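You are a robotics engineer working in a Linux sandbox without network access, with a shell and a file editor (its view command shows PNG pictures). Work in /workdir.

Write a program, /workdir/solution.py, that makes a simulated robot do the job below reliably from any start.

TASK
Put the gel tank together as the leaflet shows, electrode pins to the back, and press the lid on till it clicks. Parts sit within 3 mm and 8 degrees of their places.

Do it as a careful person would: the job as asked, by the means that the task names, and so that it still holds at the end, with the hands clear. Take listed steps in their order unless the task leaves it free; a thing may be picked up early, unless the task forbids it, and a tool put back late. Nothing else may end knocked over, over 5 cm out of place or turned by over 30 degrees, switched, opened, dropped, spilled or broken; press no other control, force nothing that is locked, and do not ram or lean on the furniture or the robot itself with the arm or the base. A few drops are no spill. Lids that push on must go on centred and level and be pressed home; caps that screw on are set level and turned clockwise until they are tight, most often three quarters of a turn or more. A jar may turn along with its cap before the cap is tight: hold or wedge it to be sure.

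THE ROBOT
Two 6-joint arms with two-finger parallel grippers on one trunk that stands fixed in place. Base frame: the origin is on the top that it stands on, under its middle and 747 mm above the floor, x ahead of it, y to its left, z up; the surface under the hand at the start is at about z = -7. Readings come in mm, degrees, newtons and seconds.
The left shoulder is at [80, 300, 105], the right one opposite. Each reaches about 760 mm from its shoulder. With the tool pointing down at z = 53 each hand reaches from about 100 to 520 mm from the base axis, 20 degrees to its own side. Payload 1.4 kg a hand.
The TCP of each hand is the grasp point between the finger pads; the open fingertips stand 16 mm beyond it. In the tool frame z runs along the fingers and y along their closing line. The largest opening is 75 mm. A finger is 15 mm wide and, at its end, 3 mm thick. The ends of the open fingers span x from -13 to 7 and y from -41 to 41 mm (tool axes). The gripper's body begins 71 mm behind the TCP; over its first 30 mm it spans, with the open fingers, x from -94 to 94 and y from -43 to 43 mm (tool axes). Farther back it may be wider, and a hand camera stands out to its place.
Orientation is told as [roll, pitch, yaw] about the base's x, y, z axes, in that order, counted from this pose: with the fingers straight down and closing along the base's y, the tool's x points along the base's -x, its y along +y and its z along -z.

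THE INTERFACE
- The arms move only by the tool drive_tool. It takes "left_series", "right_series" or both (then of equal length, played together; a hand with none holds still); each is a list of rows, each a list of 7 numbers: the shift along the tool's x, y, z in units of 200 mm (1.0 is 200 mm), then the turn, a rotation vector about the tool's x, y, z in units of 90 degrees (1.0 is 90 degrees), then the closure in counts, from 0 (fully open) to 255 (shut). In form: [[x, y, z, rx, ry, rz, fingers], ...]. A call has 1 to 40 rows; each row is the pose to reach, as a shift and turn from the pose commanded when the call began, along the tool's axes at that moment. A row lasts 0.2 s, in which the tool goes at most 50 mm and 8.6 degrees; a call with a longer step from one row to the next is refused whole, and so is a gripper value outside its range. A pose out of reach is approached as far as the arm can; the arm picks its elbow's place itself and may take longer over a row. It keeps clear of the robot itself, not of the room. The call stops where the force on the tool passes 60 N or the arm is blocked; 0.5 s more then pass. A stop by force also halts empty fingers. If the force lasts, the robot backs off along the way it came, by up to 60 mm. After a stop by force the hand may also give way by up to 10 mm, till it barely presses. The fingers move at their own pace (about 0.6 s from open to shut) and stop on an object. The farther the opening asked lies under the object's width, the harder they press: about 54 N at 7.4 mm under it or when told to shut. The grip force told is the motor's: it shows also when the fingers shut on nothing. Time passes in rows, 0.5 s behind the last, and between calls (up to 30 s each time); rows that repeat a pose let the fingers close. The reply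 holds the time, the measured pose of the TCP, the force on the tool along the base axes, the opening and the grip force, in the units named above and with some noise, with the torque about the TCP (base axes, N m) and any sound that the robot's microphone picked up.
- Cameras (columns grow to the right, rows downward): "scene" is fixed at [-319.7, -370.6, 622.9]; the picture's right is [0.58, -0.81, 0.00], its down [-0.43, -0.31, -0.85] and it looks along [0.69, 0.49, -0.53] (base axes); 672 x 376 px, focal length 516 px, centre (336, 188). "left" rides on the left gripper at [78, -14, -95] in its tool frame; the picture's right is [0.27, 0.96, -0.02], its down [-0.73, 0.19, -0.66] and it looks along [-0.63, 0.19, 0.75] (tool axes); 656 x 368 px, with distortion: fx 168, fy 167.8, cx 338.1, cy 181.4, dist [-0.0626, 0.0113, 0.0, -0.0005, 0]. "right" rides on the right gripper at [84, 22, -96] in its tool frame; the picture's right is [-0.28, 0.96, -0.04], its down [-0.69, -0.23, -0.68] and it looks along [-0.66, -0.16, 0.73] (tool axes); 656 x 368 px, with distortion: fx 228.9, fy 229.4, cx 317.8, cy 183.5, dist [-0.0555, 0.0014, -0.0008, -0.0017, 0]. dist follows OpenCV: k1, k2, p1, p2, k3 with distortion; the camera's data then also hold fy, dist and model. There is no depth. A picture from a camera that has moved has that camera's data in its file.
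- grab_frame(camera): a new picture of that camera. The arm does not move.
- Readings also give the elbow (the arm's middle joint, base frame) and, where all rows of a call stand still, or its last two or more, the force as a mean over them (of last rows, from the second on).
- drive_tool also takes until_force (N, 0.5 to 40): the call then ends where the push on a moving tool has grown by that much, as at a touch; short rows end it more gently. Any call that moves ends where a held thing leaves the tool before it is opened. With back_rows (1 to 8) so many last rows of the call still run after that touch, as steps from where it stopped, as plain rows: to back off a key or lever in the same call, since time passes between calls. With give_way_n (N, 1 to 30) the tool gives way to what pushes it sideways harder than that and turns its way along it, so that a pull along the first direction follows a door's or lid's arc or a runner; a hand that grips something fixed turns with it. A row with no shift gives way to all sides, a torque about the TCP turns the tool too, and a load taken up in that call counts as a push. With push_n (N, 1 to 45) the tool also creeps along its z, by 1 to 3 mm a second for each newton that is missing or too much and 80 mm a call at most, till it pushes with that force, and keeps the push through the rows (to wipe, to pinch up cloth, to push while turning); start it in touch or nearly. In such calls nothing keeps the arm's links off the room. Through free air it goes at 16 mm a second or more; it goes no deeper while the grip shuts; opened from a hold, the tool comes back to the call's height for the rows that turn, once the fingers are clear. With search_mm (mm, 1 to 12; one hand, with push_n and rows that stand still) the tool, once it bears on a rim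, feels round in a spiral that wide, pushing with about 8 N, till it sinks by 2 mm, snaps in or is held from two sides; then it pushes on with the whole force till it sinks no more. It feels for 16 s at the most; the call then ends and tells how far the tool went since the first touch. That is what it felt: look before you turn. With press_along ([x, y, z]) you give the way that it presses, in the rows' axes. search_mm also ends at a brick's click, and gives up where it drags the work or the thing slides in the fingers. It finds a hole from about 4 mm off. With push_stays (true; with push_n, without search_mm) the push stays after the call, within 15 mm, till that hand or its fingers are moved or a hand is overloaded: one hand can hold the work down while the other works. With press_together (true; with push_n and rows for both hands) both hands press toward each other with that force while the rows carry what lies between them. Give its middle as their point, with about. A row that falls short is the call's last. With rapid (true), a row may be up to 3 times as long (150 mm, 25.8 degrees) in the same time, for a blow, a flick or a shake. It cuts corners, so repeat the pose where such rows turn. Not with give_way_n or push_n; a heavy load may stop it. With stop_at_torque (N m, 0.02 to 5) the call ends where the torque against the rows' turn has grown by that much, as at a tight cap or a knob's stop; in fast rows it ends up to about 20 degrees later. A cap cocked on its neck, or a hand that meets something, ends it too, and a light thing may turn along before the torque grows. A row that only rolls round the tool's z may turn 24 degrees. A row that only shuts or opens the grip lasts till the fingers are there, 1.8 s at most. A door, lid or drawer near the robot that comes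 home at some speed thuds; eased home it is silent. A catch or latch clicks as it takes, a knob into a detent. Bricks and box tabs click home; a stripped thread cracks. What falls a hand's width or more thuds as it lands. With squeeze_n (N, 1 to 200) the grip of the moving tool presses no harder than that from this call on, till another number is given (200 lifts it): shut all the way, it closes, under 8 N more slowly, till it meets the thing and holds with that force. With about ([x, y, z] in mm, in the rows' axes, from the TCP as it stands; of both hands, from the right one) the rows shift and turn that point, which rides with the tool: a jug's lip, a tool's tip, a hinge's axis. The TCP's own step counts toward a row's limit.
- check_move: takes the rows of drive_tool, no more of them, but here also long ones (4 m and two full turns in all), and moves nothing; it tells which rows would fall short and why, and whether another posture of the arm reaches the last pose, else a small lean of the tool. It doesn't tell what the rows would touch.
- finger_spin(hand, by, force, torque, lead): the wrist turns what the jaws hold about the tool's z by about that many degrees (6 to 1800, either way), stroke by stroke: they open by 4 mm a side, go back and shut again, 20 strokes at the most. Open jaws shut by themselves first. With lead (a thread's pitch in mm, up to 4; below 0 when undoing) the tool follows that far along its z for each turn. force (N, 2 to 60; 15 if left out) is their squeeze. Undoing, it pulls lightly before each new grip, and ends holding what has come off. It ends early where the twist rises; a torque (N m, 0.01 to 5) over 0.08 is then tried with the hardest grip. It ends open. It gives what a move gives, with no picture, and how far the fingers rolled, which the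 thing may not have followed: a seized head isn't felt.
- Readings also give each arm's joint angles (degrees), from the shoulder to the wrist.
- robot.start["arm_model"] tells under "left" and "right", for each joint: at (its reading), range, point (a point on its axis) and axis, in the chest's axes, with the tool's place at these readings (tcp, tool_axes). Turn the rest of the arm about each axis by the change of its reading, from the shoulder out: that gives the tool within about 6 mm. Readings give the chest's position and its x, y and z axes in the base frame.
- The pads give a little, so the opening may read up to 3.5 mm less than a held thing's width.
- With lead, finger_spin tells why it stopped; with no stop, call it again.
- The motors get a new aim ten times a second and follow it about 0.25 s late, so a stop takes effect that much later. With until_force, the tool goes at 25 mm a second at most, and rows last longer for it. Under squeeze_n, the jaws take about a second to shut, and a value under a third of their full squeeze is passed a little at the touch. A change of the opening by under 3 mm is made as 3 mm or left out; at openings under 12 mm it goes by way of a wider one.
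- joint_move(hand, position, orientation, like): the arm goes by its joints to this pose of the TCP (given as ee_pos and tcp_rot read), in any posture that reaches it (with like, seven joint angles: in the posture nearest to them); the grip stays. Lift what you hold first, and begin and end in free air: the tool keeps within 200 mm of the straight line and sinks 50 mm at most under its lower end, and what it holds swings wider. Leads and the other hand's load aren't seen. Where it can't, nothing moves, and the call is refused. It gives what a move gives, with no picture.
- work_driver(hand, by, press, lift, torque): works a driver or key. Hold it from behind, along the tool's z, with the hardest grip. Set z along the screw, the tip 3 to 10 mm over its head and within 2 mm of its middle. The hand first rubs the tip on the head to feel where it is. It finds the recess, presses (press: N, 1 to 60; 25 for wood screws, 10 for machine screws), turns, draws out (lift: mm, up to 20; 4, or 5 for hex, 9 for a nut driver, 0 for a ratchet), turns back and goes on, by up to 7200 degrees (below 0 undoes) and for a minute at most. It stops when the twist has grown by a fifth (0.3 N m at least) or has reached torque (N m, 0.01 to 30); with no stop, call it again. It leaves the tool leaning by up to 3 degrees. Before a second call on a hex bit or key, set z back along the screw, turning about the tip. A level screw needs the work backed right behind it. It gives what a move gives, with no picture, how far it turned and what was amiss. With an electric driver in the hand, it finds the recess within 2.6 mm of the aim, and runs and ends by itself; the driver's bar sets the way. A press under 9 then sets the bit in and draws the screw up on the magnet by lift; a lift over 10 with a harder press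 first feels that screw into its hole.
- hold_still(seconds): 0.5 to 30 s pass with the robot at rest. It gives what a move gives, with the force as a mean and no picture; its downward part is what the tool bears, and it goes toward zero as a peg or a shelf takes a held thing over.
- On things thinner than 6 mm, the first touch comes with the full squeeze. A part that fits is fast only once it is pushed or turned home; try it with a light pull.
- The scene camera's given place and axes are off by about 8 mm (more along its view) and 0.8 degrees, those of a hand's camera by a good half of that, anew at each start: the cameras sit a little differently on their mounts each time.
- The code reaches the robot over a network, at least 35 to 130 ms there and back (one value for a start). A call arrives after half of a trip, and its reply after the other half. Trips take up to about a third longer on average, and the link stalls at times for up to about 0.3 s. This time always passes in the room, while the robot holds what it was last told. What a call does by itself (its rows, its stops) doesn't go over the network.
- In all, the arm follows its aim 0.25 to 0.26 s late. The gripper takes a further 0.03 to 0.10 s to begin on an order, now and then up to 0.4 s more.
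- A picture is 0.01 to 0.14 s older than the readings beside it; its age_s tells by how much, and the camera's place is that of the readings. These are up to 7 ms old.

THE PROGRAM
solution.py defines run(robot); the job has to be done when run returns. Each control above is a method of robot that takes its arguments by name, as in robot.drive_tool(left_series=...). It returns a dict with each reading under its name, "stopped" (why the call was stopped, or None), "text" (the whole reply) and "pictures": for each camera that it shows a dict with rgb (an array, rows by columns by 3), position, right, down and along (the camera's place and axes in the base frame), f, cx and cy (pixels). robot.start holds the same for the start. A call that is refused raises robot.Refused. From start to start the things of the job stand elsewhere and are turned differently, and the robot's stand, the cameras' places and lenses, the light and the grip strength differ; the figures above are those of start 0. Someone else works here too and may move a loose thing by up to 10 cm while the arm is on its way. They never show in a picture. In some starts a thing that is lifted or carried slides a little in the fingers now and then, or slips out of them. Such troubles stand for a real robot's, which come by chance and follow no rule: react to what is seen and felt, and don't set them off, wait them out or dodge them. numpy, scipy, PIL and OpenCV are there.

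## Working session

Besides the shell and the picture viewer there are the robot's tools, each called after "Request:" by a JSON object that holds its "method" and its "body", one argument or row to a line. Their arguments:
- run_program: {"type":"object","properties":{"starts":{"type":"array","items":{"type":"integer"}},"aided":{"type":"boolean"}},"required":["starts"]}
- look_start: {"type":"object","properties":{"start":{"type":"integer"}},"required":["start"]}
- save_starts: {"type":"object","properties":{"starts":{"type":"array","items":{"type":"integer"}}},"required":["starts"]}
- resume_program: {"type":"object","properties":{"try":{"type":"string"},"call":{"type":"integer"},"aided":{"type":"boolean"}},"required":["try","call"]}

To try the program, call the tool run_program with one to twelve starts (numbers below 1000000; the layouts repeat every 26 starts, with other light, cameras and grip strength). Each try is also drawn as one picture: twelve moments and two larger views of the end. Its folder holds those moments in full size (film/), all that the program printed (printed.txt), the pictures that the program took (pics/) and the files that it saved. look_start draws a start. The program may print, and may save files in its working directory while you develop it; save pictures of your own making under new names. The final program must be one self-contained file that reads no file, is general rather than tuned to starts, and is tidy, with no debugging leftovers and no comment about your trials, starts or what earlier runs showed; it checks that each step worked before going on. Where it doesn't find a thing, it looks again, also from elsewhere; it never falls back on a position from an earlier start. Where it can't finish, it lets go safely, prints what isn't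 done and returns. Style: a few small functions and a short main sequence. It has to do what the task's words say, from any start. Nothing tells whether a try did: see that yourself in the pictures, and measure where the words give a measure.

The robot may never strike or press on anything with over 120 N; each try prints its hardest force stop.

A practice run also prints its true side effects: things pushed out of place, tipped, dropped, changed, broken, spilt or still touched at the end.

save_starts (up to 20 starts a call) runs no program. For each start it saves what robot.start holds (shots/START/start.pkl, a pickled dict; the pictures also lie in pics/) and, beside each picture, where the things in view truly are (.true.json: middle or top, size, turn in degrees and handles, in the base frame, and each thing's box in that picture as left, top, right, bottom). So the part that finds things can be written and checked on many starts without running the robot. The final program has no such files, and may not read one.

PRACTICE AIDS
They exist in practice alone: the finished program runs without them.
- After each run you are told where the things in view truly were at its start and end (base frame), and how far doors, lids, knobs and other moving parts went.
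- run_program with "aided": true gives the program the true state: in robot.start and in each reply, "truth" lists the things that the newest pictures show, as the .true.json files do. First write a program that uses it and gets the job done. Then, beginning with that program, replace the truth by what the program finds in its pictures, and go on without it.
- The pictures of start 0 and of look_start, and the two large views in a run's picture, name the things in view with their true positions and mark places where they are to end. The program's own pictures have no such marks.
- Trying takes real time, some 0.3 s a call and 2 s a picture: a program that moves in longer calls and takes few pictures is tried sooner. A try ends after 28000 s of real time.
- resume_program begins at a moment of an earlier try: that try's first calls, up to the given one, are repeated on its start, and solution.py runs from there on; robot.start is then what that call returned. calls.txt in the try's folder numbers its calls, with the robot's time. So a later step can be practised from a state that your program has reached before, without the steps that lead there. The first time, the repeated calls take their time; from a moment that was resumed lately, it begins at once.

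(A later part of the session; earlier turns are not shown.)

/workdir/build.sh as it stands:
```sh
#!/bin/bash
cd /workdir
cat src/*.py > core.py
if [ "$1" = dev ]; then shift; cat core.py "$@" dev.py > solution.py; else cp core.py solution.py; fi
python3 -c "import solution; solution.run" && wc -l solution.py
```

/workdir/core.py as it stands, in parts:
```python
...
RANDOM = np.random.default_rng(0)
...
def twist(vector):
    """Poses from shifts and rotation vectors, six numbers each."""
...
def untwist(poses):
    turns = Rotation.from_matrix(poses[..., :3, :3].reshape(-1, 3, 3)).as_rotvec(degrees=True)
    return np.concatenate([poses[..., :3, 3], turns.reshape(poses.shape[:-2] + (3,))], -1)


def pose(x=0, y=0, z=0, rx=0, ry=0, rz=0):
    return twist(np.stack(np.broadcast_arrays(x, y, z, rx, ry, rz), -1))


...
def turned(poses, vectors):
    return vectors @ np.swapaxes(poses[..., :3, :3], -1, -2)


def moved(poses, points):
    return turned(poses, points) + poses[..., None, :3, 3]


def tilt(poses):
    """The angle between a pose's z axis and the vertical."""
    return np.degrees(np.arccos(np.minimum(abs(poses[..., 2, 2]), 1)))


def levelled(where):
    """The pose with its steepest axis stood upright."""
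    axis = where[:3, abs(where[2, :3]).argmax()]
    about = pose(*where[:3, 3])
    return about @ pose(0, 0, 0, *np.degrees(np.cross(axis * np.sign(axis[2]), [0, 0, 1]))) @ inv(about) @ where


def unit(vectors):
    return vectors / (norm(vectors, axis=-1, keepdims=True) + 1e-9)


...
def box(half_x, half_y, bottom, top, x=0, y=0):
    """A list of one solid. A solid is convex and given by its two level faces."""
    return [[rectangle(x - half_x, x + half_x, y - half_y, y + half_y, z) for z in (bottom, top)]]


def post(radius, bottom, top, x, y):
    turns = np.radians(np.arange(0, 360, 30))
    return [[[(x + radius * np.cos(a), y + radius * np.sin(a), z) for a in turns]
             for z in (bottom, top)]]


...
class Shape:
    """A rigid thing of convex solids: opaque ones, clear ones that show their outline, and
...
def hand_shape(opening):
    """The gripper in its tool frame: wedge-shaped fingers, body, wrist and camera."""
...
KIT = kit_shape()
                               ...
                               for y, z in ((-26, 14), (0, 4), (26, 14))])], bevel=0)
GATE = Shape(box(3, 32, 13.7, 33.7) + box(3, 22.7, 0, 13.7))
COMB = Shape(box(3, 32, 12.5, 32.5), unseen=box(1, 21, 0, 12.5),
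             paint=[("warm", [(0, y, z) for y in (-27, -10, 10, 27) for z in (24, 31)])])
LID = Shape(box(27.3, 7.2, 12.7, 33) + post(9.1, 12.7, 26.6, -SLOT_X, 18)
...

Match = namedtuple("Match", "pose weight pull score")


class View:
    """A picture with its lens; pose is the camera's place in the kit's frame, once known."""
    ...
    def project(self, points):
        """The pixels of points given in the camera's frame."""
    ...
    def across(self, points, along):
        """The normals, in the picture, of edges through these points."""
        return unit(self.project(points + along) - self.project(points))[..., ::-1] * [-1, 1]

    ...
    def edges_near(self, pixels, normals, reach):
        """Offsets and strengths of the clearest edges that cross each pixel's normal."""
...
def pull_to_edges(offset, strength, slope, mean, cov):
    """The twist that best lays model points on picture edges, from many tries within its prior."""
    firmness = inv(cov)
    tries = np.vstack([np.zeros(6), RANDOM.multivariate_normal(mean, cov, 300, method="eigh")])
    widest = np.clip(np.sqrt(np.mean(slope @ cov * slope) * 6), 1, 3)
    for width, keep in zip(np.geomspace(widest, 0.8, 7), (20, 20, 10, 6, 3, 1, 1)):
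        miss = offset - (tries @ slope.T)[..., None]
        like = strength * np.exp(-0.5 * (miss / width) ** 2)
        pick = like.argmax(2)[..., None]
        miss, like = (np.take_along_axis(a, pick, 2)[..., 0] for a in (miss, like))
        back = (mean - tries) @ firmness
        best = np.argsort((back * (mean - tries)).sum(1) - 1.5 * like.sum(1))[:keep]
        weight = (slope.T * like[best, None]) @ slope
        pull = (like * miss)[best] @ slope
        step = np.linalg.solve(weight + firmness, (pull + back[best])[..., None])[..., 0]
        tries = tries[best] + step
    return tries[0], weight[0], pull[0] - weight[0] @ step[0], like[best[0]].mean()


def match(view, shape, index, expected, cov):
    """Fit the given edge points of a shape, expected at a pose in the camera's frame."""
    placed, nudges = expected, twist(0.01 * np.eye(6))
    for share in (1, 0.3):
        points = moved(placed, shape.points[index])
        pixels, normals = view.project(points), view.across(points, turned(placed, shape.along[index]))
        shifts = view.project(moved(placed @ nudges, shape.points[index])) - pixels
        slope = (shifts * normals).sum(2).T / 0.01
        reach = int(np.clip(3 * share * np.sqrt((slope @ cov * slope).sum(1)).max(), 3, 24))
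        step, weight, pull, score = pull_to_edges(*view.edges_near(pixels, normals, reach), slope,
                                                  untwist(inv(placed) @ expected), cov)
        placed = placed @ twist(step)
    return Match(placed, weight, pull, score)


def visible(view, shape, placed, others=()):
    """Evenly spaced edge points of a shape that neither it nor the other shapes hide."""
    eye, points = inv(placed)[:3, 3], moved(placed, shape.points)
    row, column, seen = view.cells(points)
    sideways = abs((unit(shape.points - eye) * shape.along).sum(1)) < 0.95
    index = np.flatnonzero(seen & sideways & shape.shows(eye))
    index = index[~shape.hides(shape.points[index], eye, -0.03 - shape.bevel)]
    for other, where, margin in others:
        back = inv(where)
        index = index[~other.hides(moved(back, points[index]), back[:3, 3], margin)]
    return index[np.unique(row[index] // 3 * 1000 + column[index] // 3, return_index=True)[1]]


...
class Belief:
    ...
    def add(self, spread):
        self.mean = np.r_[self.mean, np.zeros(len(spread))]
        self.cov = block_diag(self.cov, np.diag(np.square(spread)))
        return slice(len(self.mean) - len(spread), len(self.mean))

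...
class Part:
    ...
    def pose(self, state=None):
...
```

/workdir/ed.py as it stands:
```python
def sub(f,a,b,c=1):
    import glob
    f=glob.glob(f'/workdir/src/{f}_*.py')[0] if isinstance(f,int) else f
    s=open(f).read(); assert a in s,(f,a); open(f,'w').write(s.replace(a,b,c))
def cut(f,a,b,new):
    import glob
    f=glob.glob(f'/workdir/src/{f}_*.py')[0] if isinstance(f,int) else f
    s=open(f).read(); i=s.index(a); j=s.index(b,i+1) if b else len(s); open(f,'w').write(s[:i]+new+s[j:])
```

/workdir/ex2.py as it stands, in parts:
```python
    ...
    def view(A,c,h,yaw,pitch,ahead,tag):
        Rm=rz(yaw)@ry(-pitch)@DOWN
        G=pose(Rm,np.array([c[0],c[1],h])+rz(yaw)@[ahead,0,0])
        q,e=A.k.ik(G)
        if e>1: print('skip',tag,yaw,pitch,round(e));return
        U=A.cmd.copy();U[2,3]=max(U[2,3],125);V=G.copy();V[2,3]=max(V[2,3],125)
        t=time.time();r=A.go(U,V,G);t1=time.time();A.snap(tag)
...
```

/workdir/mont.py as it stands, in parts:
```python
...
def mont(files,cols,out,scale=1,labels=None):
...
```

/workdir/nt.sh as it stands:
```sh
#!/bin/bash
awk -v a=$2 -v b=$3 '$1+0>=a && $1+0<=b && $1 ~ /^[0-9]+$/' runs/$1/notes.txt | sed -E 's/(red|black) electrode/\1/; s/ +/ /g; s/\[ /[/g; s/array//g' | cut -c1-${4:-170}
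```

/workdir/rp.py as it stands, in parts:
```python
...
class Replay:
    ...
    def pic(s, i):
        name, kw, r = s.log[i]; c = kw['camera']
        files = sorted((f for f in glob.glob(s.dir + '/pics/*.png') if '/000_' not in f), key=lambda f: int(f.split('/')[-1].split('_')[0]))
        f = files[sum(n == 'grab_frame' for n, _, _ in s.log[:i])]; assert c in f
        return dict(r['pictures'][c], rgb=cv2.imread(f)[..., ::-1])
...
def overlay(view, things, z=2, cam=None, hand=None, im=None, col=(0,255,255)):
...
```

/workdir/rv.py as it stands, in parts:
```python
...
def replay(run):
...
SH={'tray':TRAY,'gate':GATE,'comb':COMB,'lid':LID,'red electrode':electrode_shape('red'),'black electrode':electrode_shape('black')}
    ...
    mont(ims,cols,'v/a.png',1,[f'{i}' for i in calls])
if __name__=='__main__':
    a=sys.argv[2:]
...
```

View /workdir/v/a.png

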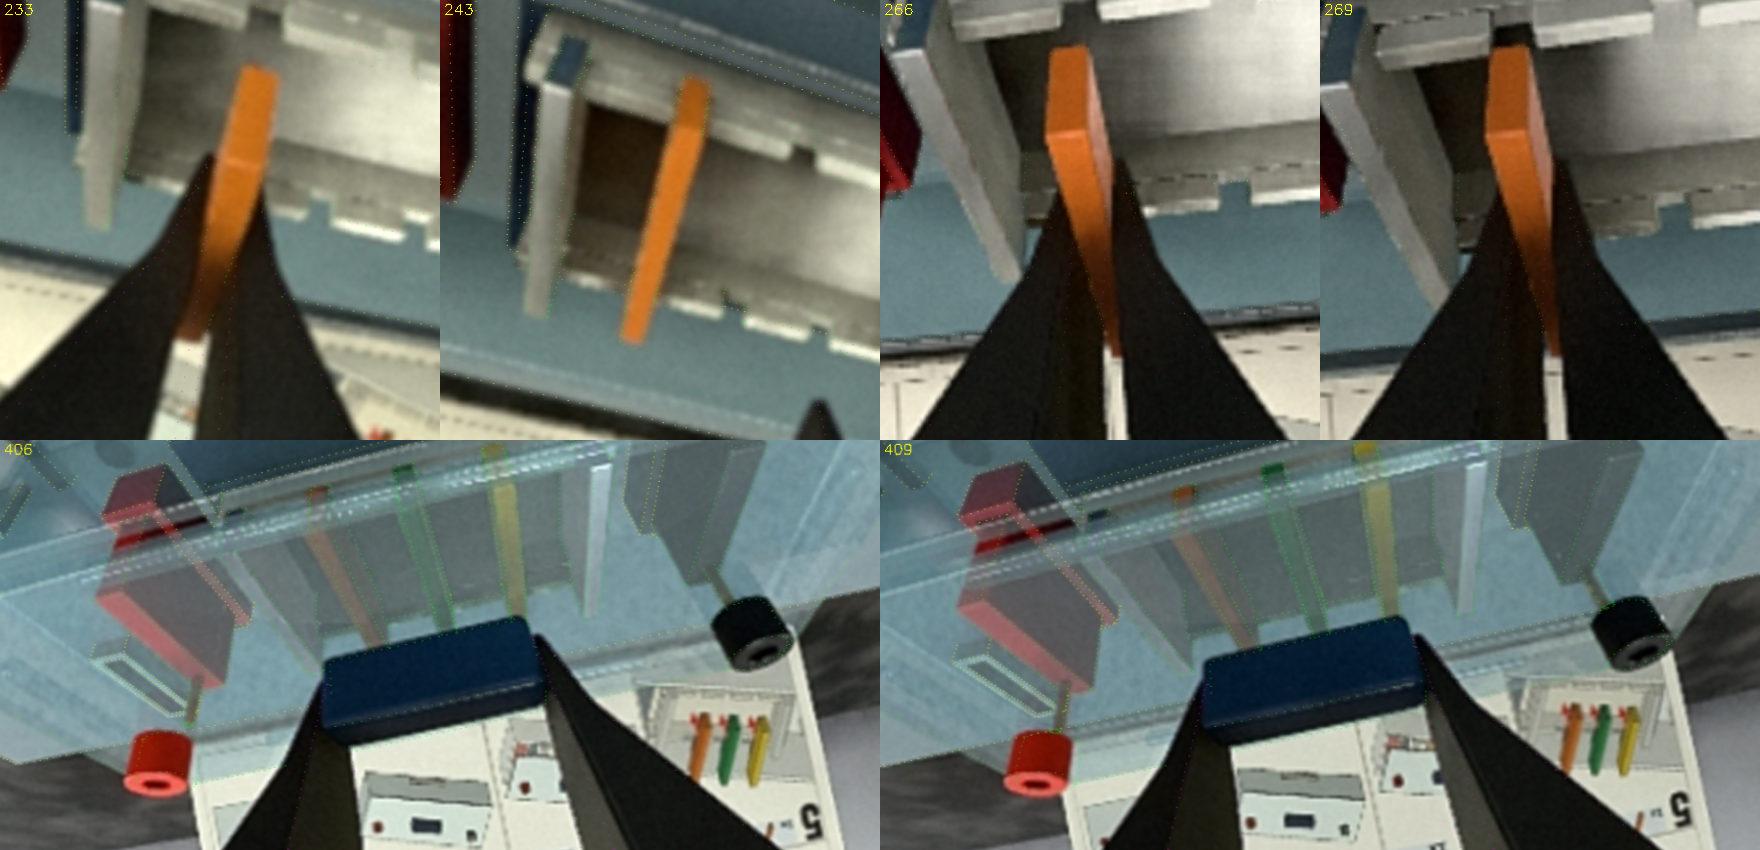

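```bash
cd /workdir && cat > t8.py <<'E'
from rv import *
run='015_start25'; L={l['i']:l for l in replay(run)}; R=Replay(run); ims=[]
for p in L[409]['parts']:
    if 'elec' in p[0] or p[0]=='lid': print(p[0],untwist(p[1]))
for i in (398,409):
  for x in (92,-92):
    l=L[i]; v=View(R.pic(i-1)); v.pose=l['pose']; z=5
    im=overlay(v,[(SH[p[0]],p[1]) for p in l['parts']],z); im2=cv2.dilate((im==(0,255,0)).all(2).astype(np.uint8),np.ones((2,2))); im[im2>0]=(0,255,0)
    c=v.project(moved(inv(v.pose),np.array([[x,10,72.]])))[0]
    ims.append(cv2.getRectSubPix(im,(400,400),tuple(c*z)))
mont(ims,4,'v/a.png',1)
E
python3 t8.py; grep -E "placed (red|black)" runs/015_start25/notes.txt | cut -c1-90;  ./nt.sh 015_start25 420 530 75 | grep -E "down 8" | head -8; ./nt.sh 015_start0 470 500 75 | grep -E "down"
```

```text
black electrode [-91.75   0.1    6.86   0.05  -0.93  -1.69]
red electrode [91.83 -0.41  8.66  0.32  0.29  0.71]
lid [ 0.55 -1.21 75.69  0.41 -0.13  0.29]
 92 placed red electrode sc 0.73 at [ 1.3  0.9 -0.2 -0.0 -0.3  0.5] op 74.9 F [ 0.6 -0.8 -
126 placed red electrode sc 0.6 at [-0.2 -0.4  0.4  0.3  0.3  0.7] op 74.6 F [ 0.6  0.5 -0
159 placed black electrode sc 0.7 at [ 0.2 -0.1 -1.3 -0.3 -0.1  0.1] op 74.9 F [-0.6 -0.8 
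191 placed black electrode sc 0.55 at [ 0.2  0.1 -1.4  0.1 -0.9 -1.7] op 74.6 F [ 1.0 -0.7
426 down 8 lid sc 0.6 at [1.2 -1.2 12.2 0.3 -0.3 0.0] op 52.8 F [-0.5 0.5 1
445 down 8 lid sc 0.6 at [1.0 -1.3 12.6 0.3 -0.2 0.2] op 52.8 F [-2.1 -1.3 
447 down 8 lid sc 0.59 at [-5.2 0.8 10.6 0.2 1.2 0.2] op 52.8 F [-1.8 -2.7 
466 down 8 lid sc 0.6 at [0.7 -0.1 12.5 0.5 -0.2 0.1] op 52.8 F [-2.5 -1.9 
468 down 8 lid sc 0.59 at [0.7 0.8 12.9 0.8 -0.1 0.4] op 52.8 F [-1.1 -0.4 
484 down 8 lid sc 0.59 at [1.3 -1.6 12.3 0.2 -0.1 0.3] op 52.8 F [-1.4 -0.5
503 down 8 lid sc 0.6 at [-2.3 -1.4 10.6 0.1 0.8 0.3] op 52.8 F [-1.7 -2.5 
522 down 8 lid sc 0.6 at [-2.4 -1.9 11.3 -0.1 0.7 0.5] op 52.8 F [0.6 0.1 0
475 down 16 lid sc 0.61 at [0.6 -2.3 11.6 -0.8 0.1 0.0] op 53.6 F [-0.5 -0.
476 down 8 lid sc 0.61 at [0.4 -1.5 10.8 0.3 -0.2 0.0] op 53.6 F [-1.9 0.7 
477 down 0 lid sc 0.61 at [1.3 -1.2 10.3 0.9 -0.2 -0.1] op 53.6 F [-1.8 -0.
479 down 0 lid sc 0.55 at [1.0 2.5 10.3 1.4 -0.2 -0.0] op 53.6 F [-0.2 0.8 
494 down 16 lid sc 0.6 at [0.9 -2.9 10.7 -0.7 -0.1 0.0] op 53.6 F [0.2 -0.4
495 down 8 lid sc 0.6 at [0.9 -2.3 10.5 0.0 -0.2 -0.1] op 53.6 F [-0.7 -0.6
496 down 0 lid sc 0.6 at [0.3 -1.9 9.7 1.0 -0.2 -0.3] op 53.6 F [-0.9 0.3 5
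498 down 0 lid sc 0.5 at [3.0 1.3 -2.3 0.0 -0.5 -0.2] op 53.6 F [3.3 -1.6 1
499 down -3 lid sc 0.5 at [3.3 0.8 -2.2 0.3 -0.6 -0.2] op 53.6 F [2.9 -0.7 
```

View /workdir/v/a.png

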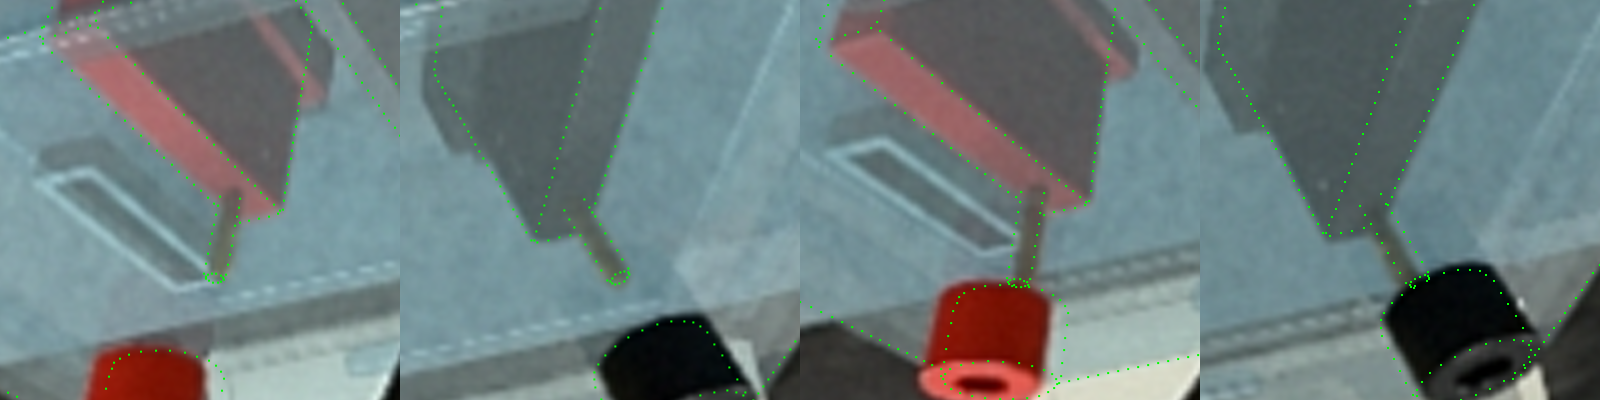

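```bash
cd /workdir && n(){ ./nt.sh 015_start$1 $2 $3 150 | sed -E 's/ op [0-9.]+//; s/ F \[[^]]*\]//'; echo; }; n 16 120 146; n 16 166 200;  n 17 203 219; n 17 248 275; n 12 132 158
```

```text
120 down 8 black sc 0.59 at [-1.0 0.7 5.3 0.0 0.3 0.1] hand [-0.9 0.4 0.1 -0.2 -0.6 -0.5]
121 down 0 black sc 0.59 at [0.4 0.6 -0.8 0.1 0.1 -0.1] hand [-0.9 0.4 0.1 -0.2 -0.6 -0.5]
122 down -3 black sc 0.59 at [0.3 0.5 -1.0 0.1 0.0 -0.0] hand [-0.9 0.4 0.1 -0.2 -0.6 -0.5]
127 sight k0.69 black sc 0.51 at [-91.8 0.3 7.2 0.5 -0.1 -0.9]
127 placed black sc 0.51 at [0.2 0.3 -1.1 0.5 -0.1 -0.9]
127 plan [('left', 56, 10, ([0.0, 0.0]))] tray sc 0 at [-354.6 139.3 -1.8 -8.2 -8.5 89.5]
129 sight k0.92 tray sc 0.66 at [-354.2 139.5 -1.8 -8.1 -8.4 89.5]
133 sight k0.86 tray sc 0.6 at [-354.0 139.3 -1.8 -8.3 -8.3 89.5]
135 pregrip [0.6 -0.5 -0.7 -0.1 0.0 0.0]
136 sight k0.77 tray sc 0.73 at [-354.1 139.3 -1.8 -8.5 -8.5 89.5]
138 sight k0.81 tray sc 0.4 at [-360.0 140.6 -3.3 1.7 -2.6 89.9] hand [0.3 1.1 0.9 0.6 -2.6 -0.3]
138 TROUBLE the tray is not where it was tray sc 0.4 at [-360.0 140.6 -3.3 1.7 -2.6 89.9] hand [0.3 1.1 0.9 0.6 -2.6 -0.3]
144 sight k0.72 tray sc 0.39 at [1.1 -0.4 103.3 2.4 -2.8 0.4] hand [0.2 1.1 1.2 0.6 -2.7 -0.4]
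144 TROUBLE the tray is not where it was tray sc 0.39 at [1.1 -0.4 103.3 2.4 -2.8 0.4] hand [0.2 1.1 1.2 0.6 -2.7 -0.4]

166 sight k0.70 tray sc 0.4 at [-0.8 -0.5 32.2 -0.3 0.3 -0.0] hand [0.1 1.1 1.9 0.9 -2.3 -0.4]
168 sight k0.70 tray sc 0.41 at [0.1 -0.2 31.8 -0.3 0.2 -0.0] hand [0.1 1.1 2.0 1.0 -2.2 -0.5]
169 down -2 tray sc 0.41 at [0.8 1.3 4.3 0.3 -0.5 0.0] hand [0.1 1.1 2.0 1.0 -2.2 -0.5]
170 sight k0.63 tray sc 0.4 at [0.6 1.1 30.6 0.4 -0.5 0.1] hand [0.1 1.1 2.0 1.0 -2.2 -0.5]
170 TROUBLE the tray is not where it was tray sc 0.4 at [0.6 1.1 30.6 0.4 -0.5 0.1] hand [0.1 1.1 2.0 1.0 -2.2 -0.5]
176 sight k0.73 tray sc 0.43 at [1.4 1.6 99.2 2.0 -2.3 0.0] hand [0.1 1.1 2.1 1.0 -2.2 -0.4]
178 sight k0.68 tray sc 0.41 at [-0.0 -0.1 31.2 -0.2 0.2 0.1] hand [0.1 1.1 2.2 1.1 -2.1 -0.4]
180 sight k0.69 tray sc 0.42 at [-0.3 -0.4 32.4 -0.3 0.1 -0.0] hand [0.0 1.1 2.2 1.1 -2.2 -0.4]
181 down -2 tray sc 0.42 at [0.7 0.5 3.9 0.1 -0.4 -0.1] hand [0.0 1.1 2.2 1.1 -2.2 -0.4]
182 sight k0.65 tray sc 0.4 at [0.5 0.5 30.0 0.1 -0.4 -0.1] hand [0.0 1.1 2.3 1.1 -2.1 -0.4]
183 down -2 tray sc 0.4 at [0.0 1.5 3.7 0.3 -0.3 0.1] hand [0.0 1.1 2.3 1.1 -2.1 -0.4]
183 TROUBLE the tray did not go in tray sc 0.4 at [0.0 1.5 29.7 0.3 -0.3 0.1] hand [0.0 1.1 2.3 1.1 -2.1 -0.4]
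189 sight k0.73 tray sc 0.43 at [1.2 1.8 96.9 1.7 -2.0 -0.1] hand [0.1 1.1 2.4 1.2 -2.2 -0.4]
191 sight k0.66 tray sc 0.4 at [-0.6 0.0 32.2 -0.2 0.3 -0.1] hand [0.1 1.1 2.5 1.2 -2.1 -0.4]
193 sight k0.66 tray sc 0.42 at [-0.2 -1.4 32.4 -0.4 0.2 0.0] hand [0.1 1.1 2.5 1.2 -2.1 -0.4]
195 sight k0.70 tray sc 0.42 at [0.2 -0.6 33.3 -0.2 0.2 0.0] hand [0.1 1.1 2.6 1.3 -2.0 -0.4]
196 down -2 tray sc 0.42 at [0.3 1.3 3.0 0.2 -0.1 0.1] hand [0.1 1.1 2.6 1.3 -2.0 -0.4]
197 sight k0.64 tray sc 0.43 at [0.2 1.4 29.0 0.1 -0.1 0.0] hand [0.1 1.1 2.7 1.4 -1.9 -0.4]
198 down -2 tray sc 0.43 at [0.5 1.2 2.2 0.5 -0.2 0.2] hand [0.1 1.1 2.7 1.4 -1.9 -0.4]

204 sight k0.68 tray sc 0.71 at [-301.3 109.2 0.1 0.1 -0.2 59.7] hand [-0.2 0.2 -0.2 -0.1 0.1 0.2]
207 sight k0.73 tray sc 0.69 at [-301.6 109.9 98.7 0.1 -0.2 59.7] hand [-0.3 0.2 -0.3 -0.1 0.0 0.2]
209 sight k0.73 tray sc 0.67 at [0.5 1.5 100.8 0.4 -0.5 0.3] hand [-0.2 0.2 -0.2 -0.1 0.1 0.2]
211 sight k0.73 tray sc 0.69 at [0.6 -0.5 32.6 -0.3 0.4 0.1] hand [-0.2 0.2 -0.3 -0.1 0.1 0.2]
213 sight k0.73 tray sc 0.68 at [1.6 -0.9 33.7 -0.2 -0.0 -0.2] hand [-0.2 0.1 -0.3 -0.1 0.1 0.2]
215 sight k0.71 tray sc 0.7 at [0.3 -0.4 33.6 -0.3 0.1 0.1] hand [-0.2 0.1 -0.3 -0.1 0.1 0.2]
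216 down -2 tray sc 0.7 at [3.6 -0.8 4.3 0.0 -1.0 -0.1] hand [-0.2 0.1 -0.3 -0.1 0.1 0.2]
217 sight k0.69 tray sc 0.71 at [3.1 -0.1 30.6 -0.0 -1.0 -0.1] hand [-0.2 0.1 -0.4 -0.1 0.1 0.2]
218 down -2 tray sc 0.71 at [4.6 0.0 4.0 0.3 -1.4 -0.2] hand [-0.2 0.1 -0.4 -0.1 0.1 0.2]
218 TROUBLE the tray did not go in tray sc 0.71 at [4.6 0.0 30.0 0.3 -1.4 -0.2] hand [-0.2 0.1 -0.4 -0.1 0.1 0.2]

248 down -2 tray sc 0.7 at [4.3 -0.3 4.3 0.2 -1.2 -0.1] hand [-0.1 0.1 -0.4 -0.1 -0.0 0.2]
248 TROUBLE the tray did not go in tray sc 0.7 at [4.3 -0.3 30.3 0.2 -1.2 -0.1] hand [-0.1 0.1 -0.4 -0.1 -0.0 0.2]
254 sight k0.73 tray sc 0.67 at [1.3 -1.1 96.3 -0.2 -0.8 -0.1] hand [-0.1 0.1 -0.3 -0.1 -0.1 0.2]
256 sight k0.73 tray sc 0.69 at [1.0 -0.8 32.8 -0.4 0.1 -0.1] hand [-0.1 0.1 -0.4 -0.1 -0.1 0.2]
258 sight k0.73 tray sc 0.68 at [1.1 -0.7 33.1 -0.1 0.1 -0.2] hand [-0.1 0.1 -0.4 -0.1 -0.1 0.2]
260 sight k0.71 tray sc 0.67 at [0.2 -0.3 33.5 -0.2 0.2 0.0] hand [-0.1 0.1 -0.4 -0.1 -0.1 0.2]
261 down -2 tray sc 0.67 at [-0.2 -0.8 0.4 0.0 0.1 0.0] hand [-0.1 0.1 -0.4 -0.1 -0.1 0.2]
266 sight k0.65 tray sc 0.75 at [0.4 -0.4 26.8 0.1 0.2 0.1]
266 placed tray sc 0.75 at [0.4 -0.4 0.8 0.1 0.2 0.1]
266 plan [('right', 64, 10, ([-51.6, -0.5]))] gate sc 0 at [220.0 -75.4 0.1 -0.2 0.6 -4.2]
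269 sight k0.85 gate sc 0.88 at [220.6 -75.5 0.3 -0.3 -0.8 -4.4]
273 sight k0.81 gate sc 0.84 at [220.7 -75.4 0.7 -0.4 -1.1 -4.5]
275 pregrip [0.2 -0.6 0.3 0.1 -0.0 -0.2]

132 pregrip [0.2 -0.6 0.4 -0.2 -0.0 0.1]
133 sight k0.72 black sc 0.79 at [175.2 85.9 -0.1 -0.0 0.5 -179.4]
135 sight k0.71 black sc 0.75 at [174.5 85.9 0.0 -0.6 0.5 -179.6] hand [0.5 0.1 0.1 -0.3 0.4 -0.0]
138 sight k0.79 black sc 0.83 at [175.6 88.3 95.1 0.9 4.7 -179.7] hand [0.2 -0.1 0.2 0.0 -0.5 0.2]
139 TROUBLE the right arm was stopped: stopped in row 5 (right hand): the held thing left the tool; the commanded pose is now the measured one black s
151 refound black sc 0.83 at [120.7 99.3 -0.2 -0.3 0.1 -161.4]
151 plan [('right', 56, 10, ([-92.0, 0.0]))] black sc 0.83 at [120.7 99.3 -0.2 -0.3 0.1 -161.4]
153 sight k0.78 black sc 0.81 at [121.0 99.6 -0.2 0.2 0.1 -160.9]
157 sight k0.75 black sc 0.83 at [121.0 99.7 -0.1 0.3 0.3 -160.9]
```

```bash
cd /workdir
export OMP_NUM_THREADS=1 OPENBLAS_NUM_THREADS=1; time (ls runs | grep 015_ | xargs -P2 -n1 python3 rv.py 2>&1 | tail -5)
```

```text
end: the comb is not in its place 409
end: the comb is not in its place 407
real	5m40.916s
user	10m46.169s
sys	0m16.904s
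```

```bash
cd /workdir && python3 - <<'E'
from ed import *
sub(2,"tries = np.vstack([np.zeros(6), RANDOM","tries = np.vstack([0 * mean, RANDOM")
sub(2,"np.mean(slope @ cov * slope) * 6)","(slope @ cov * slope).sum(1).mean())")
cut(2,"def match(","def visible(",'''def match(view, shape, index, expected, cov):
    """Fit the given edge points of a shape, expected at a pose in the camera's frame. Glare and
    blur make outlines swell or shrink a little; that is fitted along and then left out."""
    placed, points = expected, shape.points[index]
    nudged = np.array([*moved(twist(0.01 * np.eye(6)), points),
                       points + 0.01 * unit(shape.normals.sum(0))[index]])
    cov = block_diag(cov, SWELL ** 2)
    for share in (1, 0.3):
        pixels = view.project(moved(placed, points))
        normals = view.across(moved(placed, points), turned(placed, shape.along[index]))
        slope = ((view.project(moved(placed, nudged)) - pixels) * normals).sum(2).T / 0.01
        reach = int(np.clip(3 * share * np.sqrt((slope @ cov * slope).sum(1)).max(), 3, 24))
        step, weight, pull, score = pull_to_edges(*view.edges_near(pixels, normals, reach), slope,
                                                  np.r_[untwist(inv(placed) @ expected), 0], cov)
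        placed = placed @ twist(step[:6])
    share = weight[:6, 6] / (weight[6, 6] + SWELL ** -2)
    match.swell = step[6]
    return Match(placed, weight[:6, :6] - np.outer(share, weight[6, :6]),
                 pull[:6] - share * (pull[6] - step[6] / SWELL ** 2), score)


''')
sub(2,'pose weight pull score")\n','pose weight pull score")\nSWELL = 0.25\n')
E
./build.sh dev; cat > t9.py <<'E'
from rv import *
def cases(name,cond):
    for d in sorted(glob.glob('runs/015_*')):
        run=d[5:]; R=Replay(run); seen=set()
        for l in replay(run):
            for k,p in enumerate(l['parts']):
                if p[3] and name in p[0] and p[2] and cond(l,p) and k not in seen:
                    seen.add(k); v=View(R.pic(l['i']-1)); v.pose=l['pose']
                    bl=[(KIT,inv(v.pose),-0.5),(hand_shape(round(l['op'])),inv(v.pose)@l['tool']@np.diag([1/l['size']]*3+[1]),1.2)]+[(SH[q[0]],inv(v.pose)@q[1],-0.5) for q in l['parts'] if q is not p]
                    yield run,l,p,v,bl
if __name__=='__main__':
  for name,z in [('comb',5.5),('gate',4.5),('red',0),('black',0),('tray',0)]:
    out=[]
    for run,l,p,v,bl in cases(name,lambda l,p:not p[4] and abs(p[1][2,3]-z)<2.2 and l['tool'][2,3]<95 and tilt(p[1])<3):
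        w=levelled(p[1]); w[2,3]=z
        if z: w[1,3]=-30 if name=='comb' else -60
        s=SH[p[0]]; e=inv(v.pose)@w; idx=visible(v,s,e,bl)
        f=match(v,s,idx,e,np.diag([1,1.5,.1,.1,1,1])**2); sw=match.swell
        g=match(v,s,idx,f.pose,np.diag([2,2,2,1,1,1])**2)
        out.append((sw,(v.pose@g.pose)[2,3]-z,f.score,g.score,len(idx)))
    out=np.array(out); print(name,len(out),'swell,dz,sc,sc,n mean',out.mean(0),'sd',out.std(0))
E
python3 t9.py
```

```text
1326 solution.py
comb 32 swell,dz,sc,sc,n mean [ 0.3   0.19  0.77  0.78 79.03] sd [0.12 0.22 0.07 0.07 9.18]
gate 19 swell,dz,sc,sc,n mean [ 0.1   0.2   0.69  0.71 86.37] sd [ 0.06  0.33  0.06  0.05 11.69]
red 12 swell,dz,sc,sc,n mean [  0.06  -0.14   0.77   0.77 106.58] sd [ 0.08  0.35  0.07  0.07 21.73]
black 12 swell,dz,sc,sc,n mean [ -0.07  -0.04   0.73   0.73 107.  ] sd [0.06 0.74 0.08 0.08 8.56]
tray 9 swell,dz,sc,sc,n mean [  0.13   0.47   0.7    0.71 286.67] sd [ 0.08  0.27  0.05  0.05 28.74]
```

```bash
cd /workdir && python3 - <<'E'
from ed import *
sub(1,"GATE = Shape(box(3, 32, 13.7, 33.7) + box(3, 22.7, 0, 13.7))","GATE = Shape(box(3, 32, 13.7, 33.7) + box(3, 22.7, 0, 13.7), bevel=0.18)")
sub(1,"for z in (24, 31)])])","for z in (24, 31)])], bevel=0.05)")
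sub(2,"SWELL = 0.25","SWELL = 0.2")
E
./build.sh dev; cat > t10.py <<'E'
from t9 import *
def lid(hx=27.3,hy=7.2,hz=33,z1=12.7,r=9.1,sz=26.6,sx=92,sy=18,clear=True):
    return Shape(box(hx,hy,z1,hz)+post(r,z1,sz,-sx,sy)+post(r,z1,sz,sx,sy),clear=box(120,52.5,7.7,12.7) if clear else ())
if __name__=='__main__':
  A,B=lid(),lid(clear=False); ims=[]
  for run,l,p,v,bl in cases('lid',lambda l,p:p[4] and norm(p[1][:2,3])<10):
    e=inv(v.pose)@p[1]; o=[]
    for s in (A,B):
        idx=visible(v,s,e,bl); f=max((match(v,s,idx,e,np.diag([2,2,2,2,1.5,1.5])**2) for _ in range(3)),key=lambda f:f.score)
        o.append('%d %.2f %s %.2f'%(len(idx),f.score,untwist(inv(e)@f.pose).round(1),match.swell))
    print(run[9:],'%.2f'%p[2],' | '.join(o))
    if run[9:] in('25','0'):
        z=4; im=overlay(v,[(A,v.pose@f.pose)],z); m=cv2.dilate((im==(0,255,0)).all(2).astype(np.uint8),np.ones((2,2))); im[m>0]=(0,255,0)
        c=v.project(moved(f.pose,np.array([[0,-5,15.]])))[0]; ims.append(cv2.getRectSubPix(im,(1900,700),tuple(c*z)))
  mont(ims[-1:],1,'v/a.png',1)
E
python3 t10.py
```

```text
1326 solution.py
0 0.63 383 0.64 [ 0.3  0.5 -0.4  0.1  0.   0. ] 0.29 | 149 0.74 [-1.8 -1.9  2.5  2.3  0.3  0. ] 0.13
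11 0.60 365 0.60 [ 0.5 -0.4  0.3 -0.2  0.3  0.2] -0.09 | 140 0.76 [ 1.  -2.2  1.5  0.7  0.3  0.2] 0.06
12 0.63 400 0.64 [ 0.1 -0.1 -0.  -0.3  0.2  0. ] 0.04 | 156 0.77 [ 1.  -1.5  1.2  1.2  0.4  0.1] 0.12
16 0.57 399 0.58 [ 0.9 -0.3  0.4 -0.1  0.5  0.1] -0.18 | 162 0.72 [ 0.9 -0.6  1.   2.6  0.3  0.1] 0.15
17 0.60 381 0.64 [-2.3  3.2 -2.8  0.1  0.2  0. ] 0.25 | 157 0.74 [ 0.   0.2  0.6  1.4 -0.  -0.1] 0.11
2 0.58 397 0.63 [ 1.2 -1.5  0.8  0.5  0.6  0.3] -0.03 | 157 0.80 [ 1.1 -0.7  0.9  2.1  0.5  0.2] 0.13
23 0.62 361 0.64 [ 0.  -1.1  0.5 -0.8 -0.4 -0.3] -0.02 | 155 0.71 [-0.1 -0.2  0.2  0.7 -0.  -0.2] -0.05
25 0.58 378 0.60 [ 2.  -0.4  0.2 -0.4  0.6  0.4] 0.16 | 152 0.76 [ 0.8 -4.   1.7 -1.6  0.3  0.2] 0.17
5 0.70 193 0.72 [-0.  -0.1 -0.1  0.1 -0.  -0. ] -0.20 | 62 0.71 [-0.  -1.2  2.4  0.9  0.6 -1.2] -0.05
```

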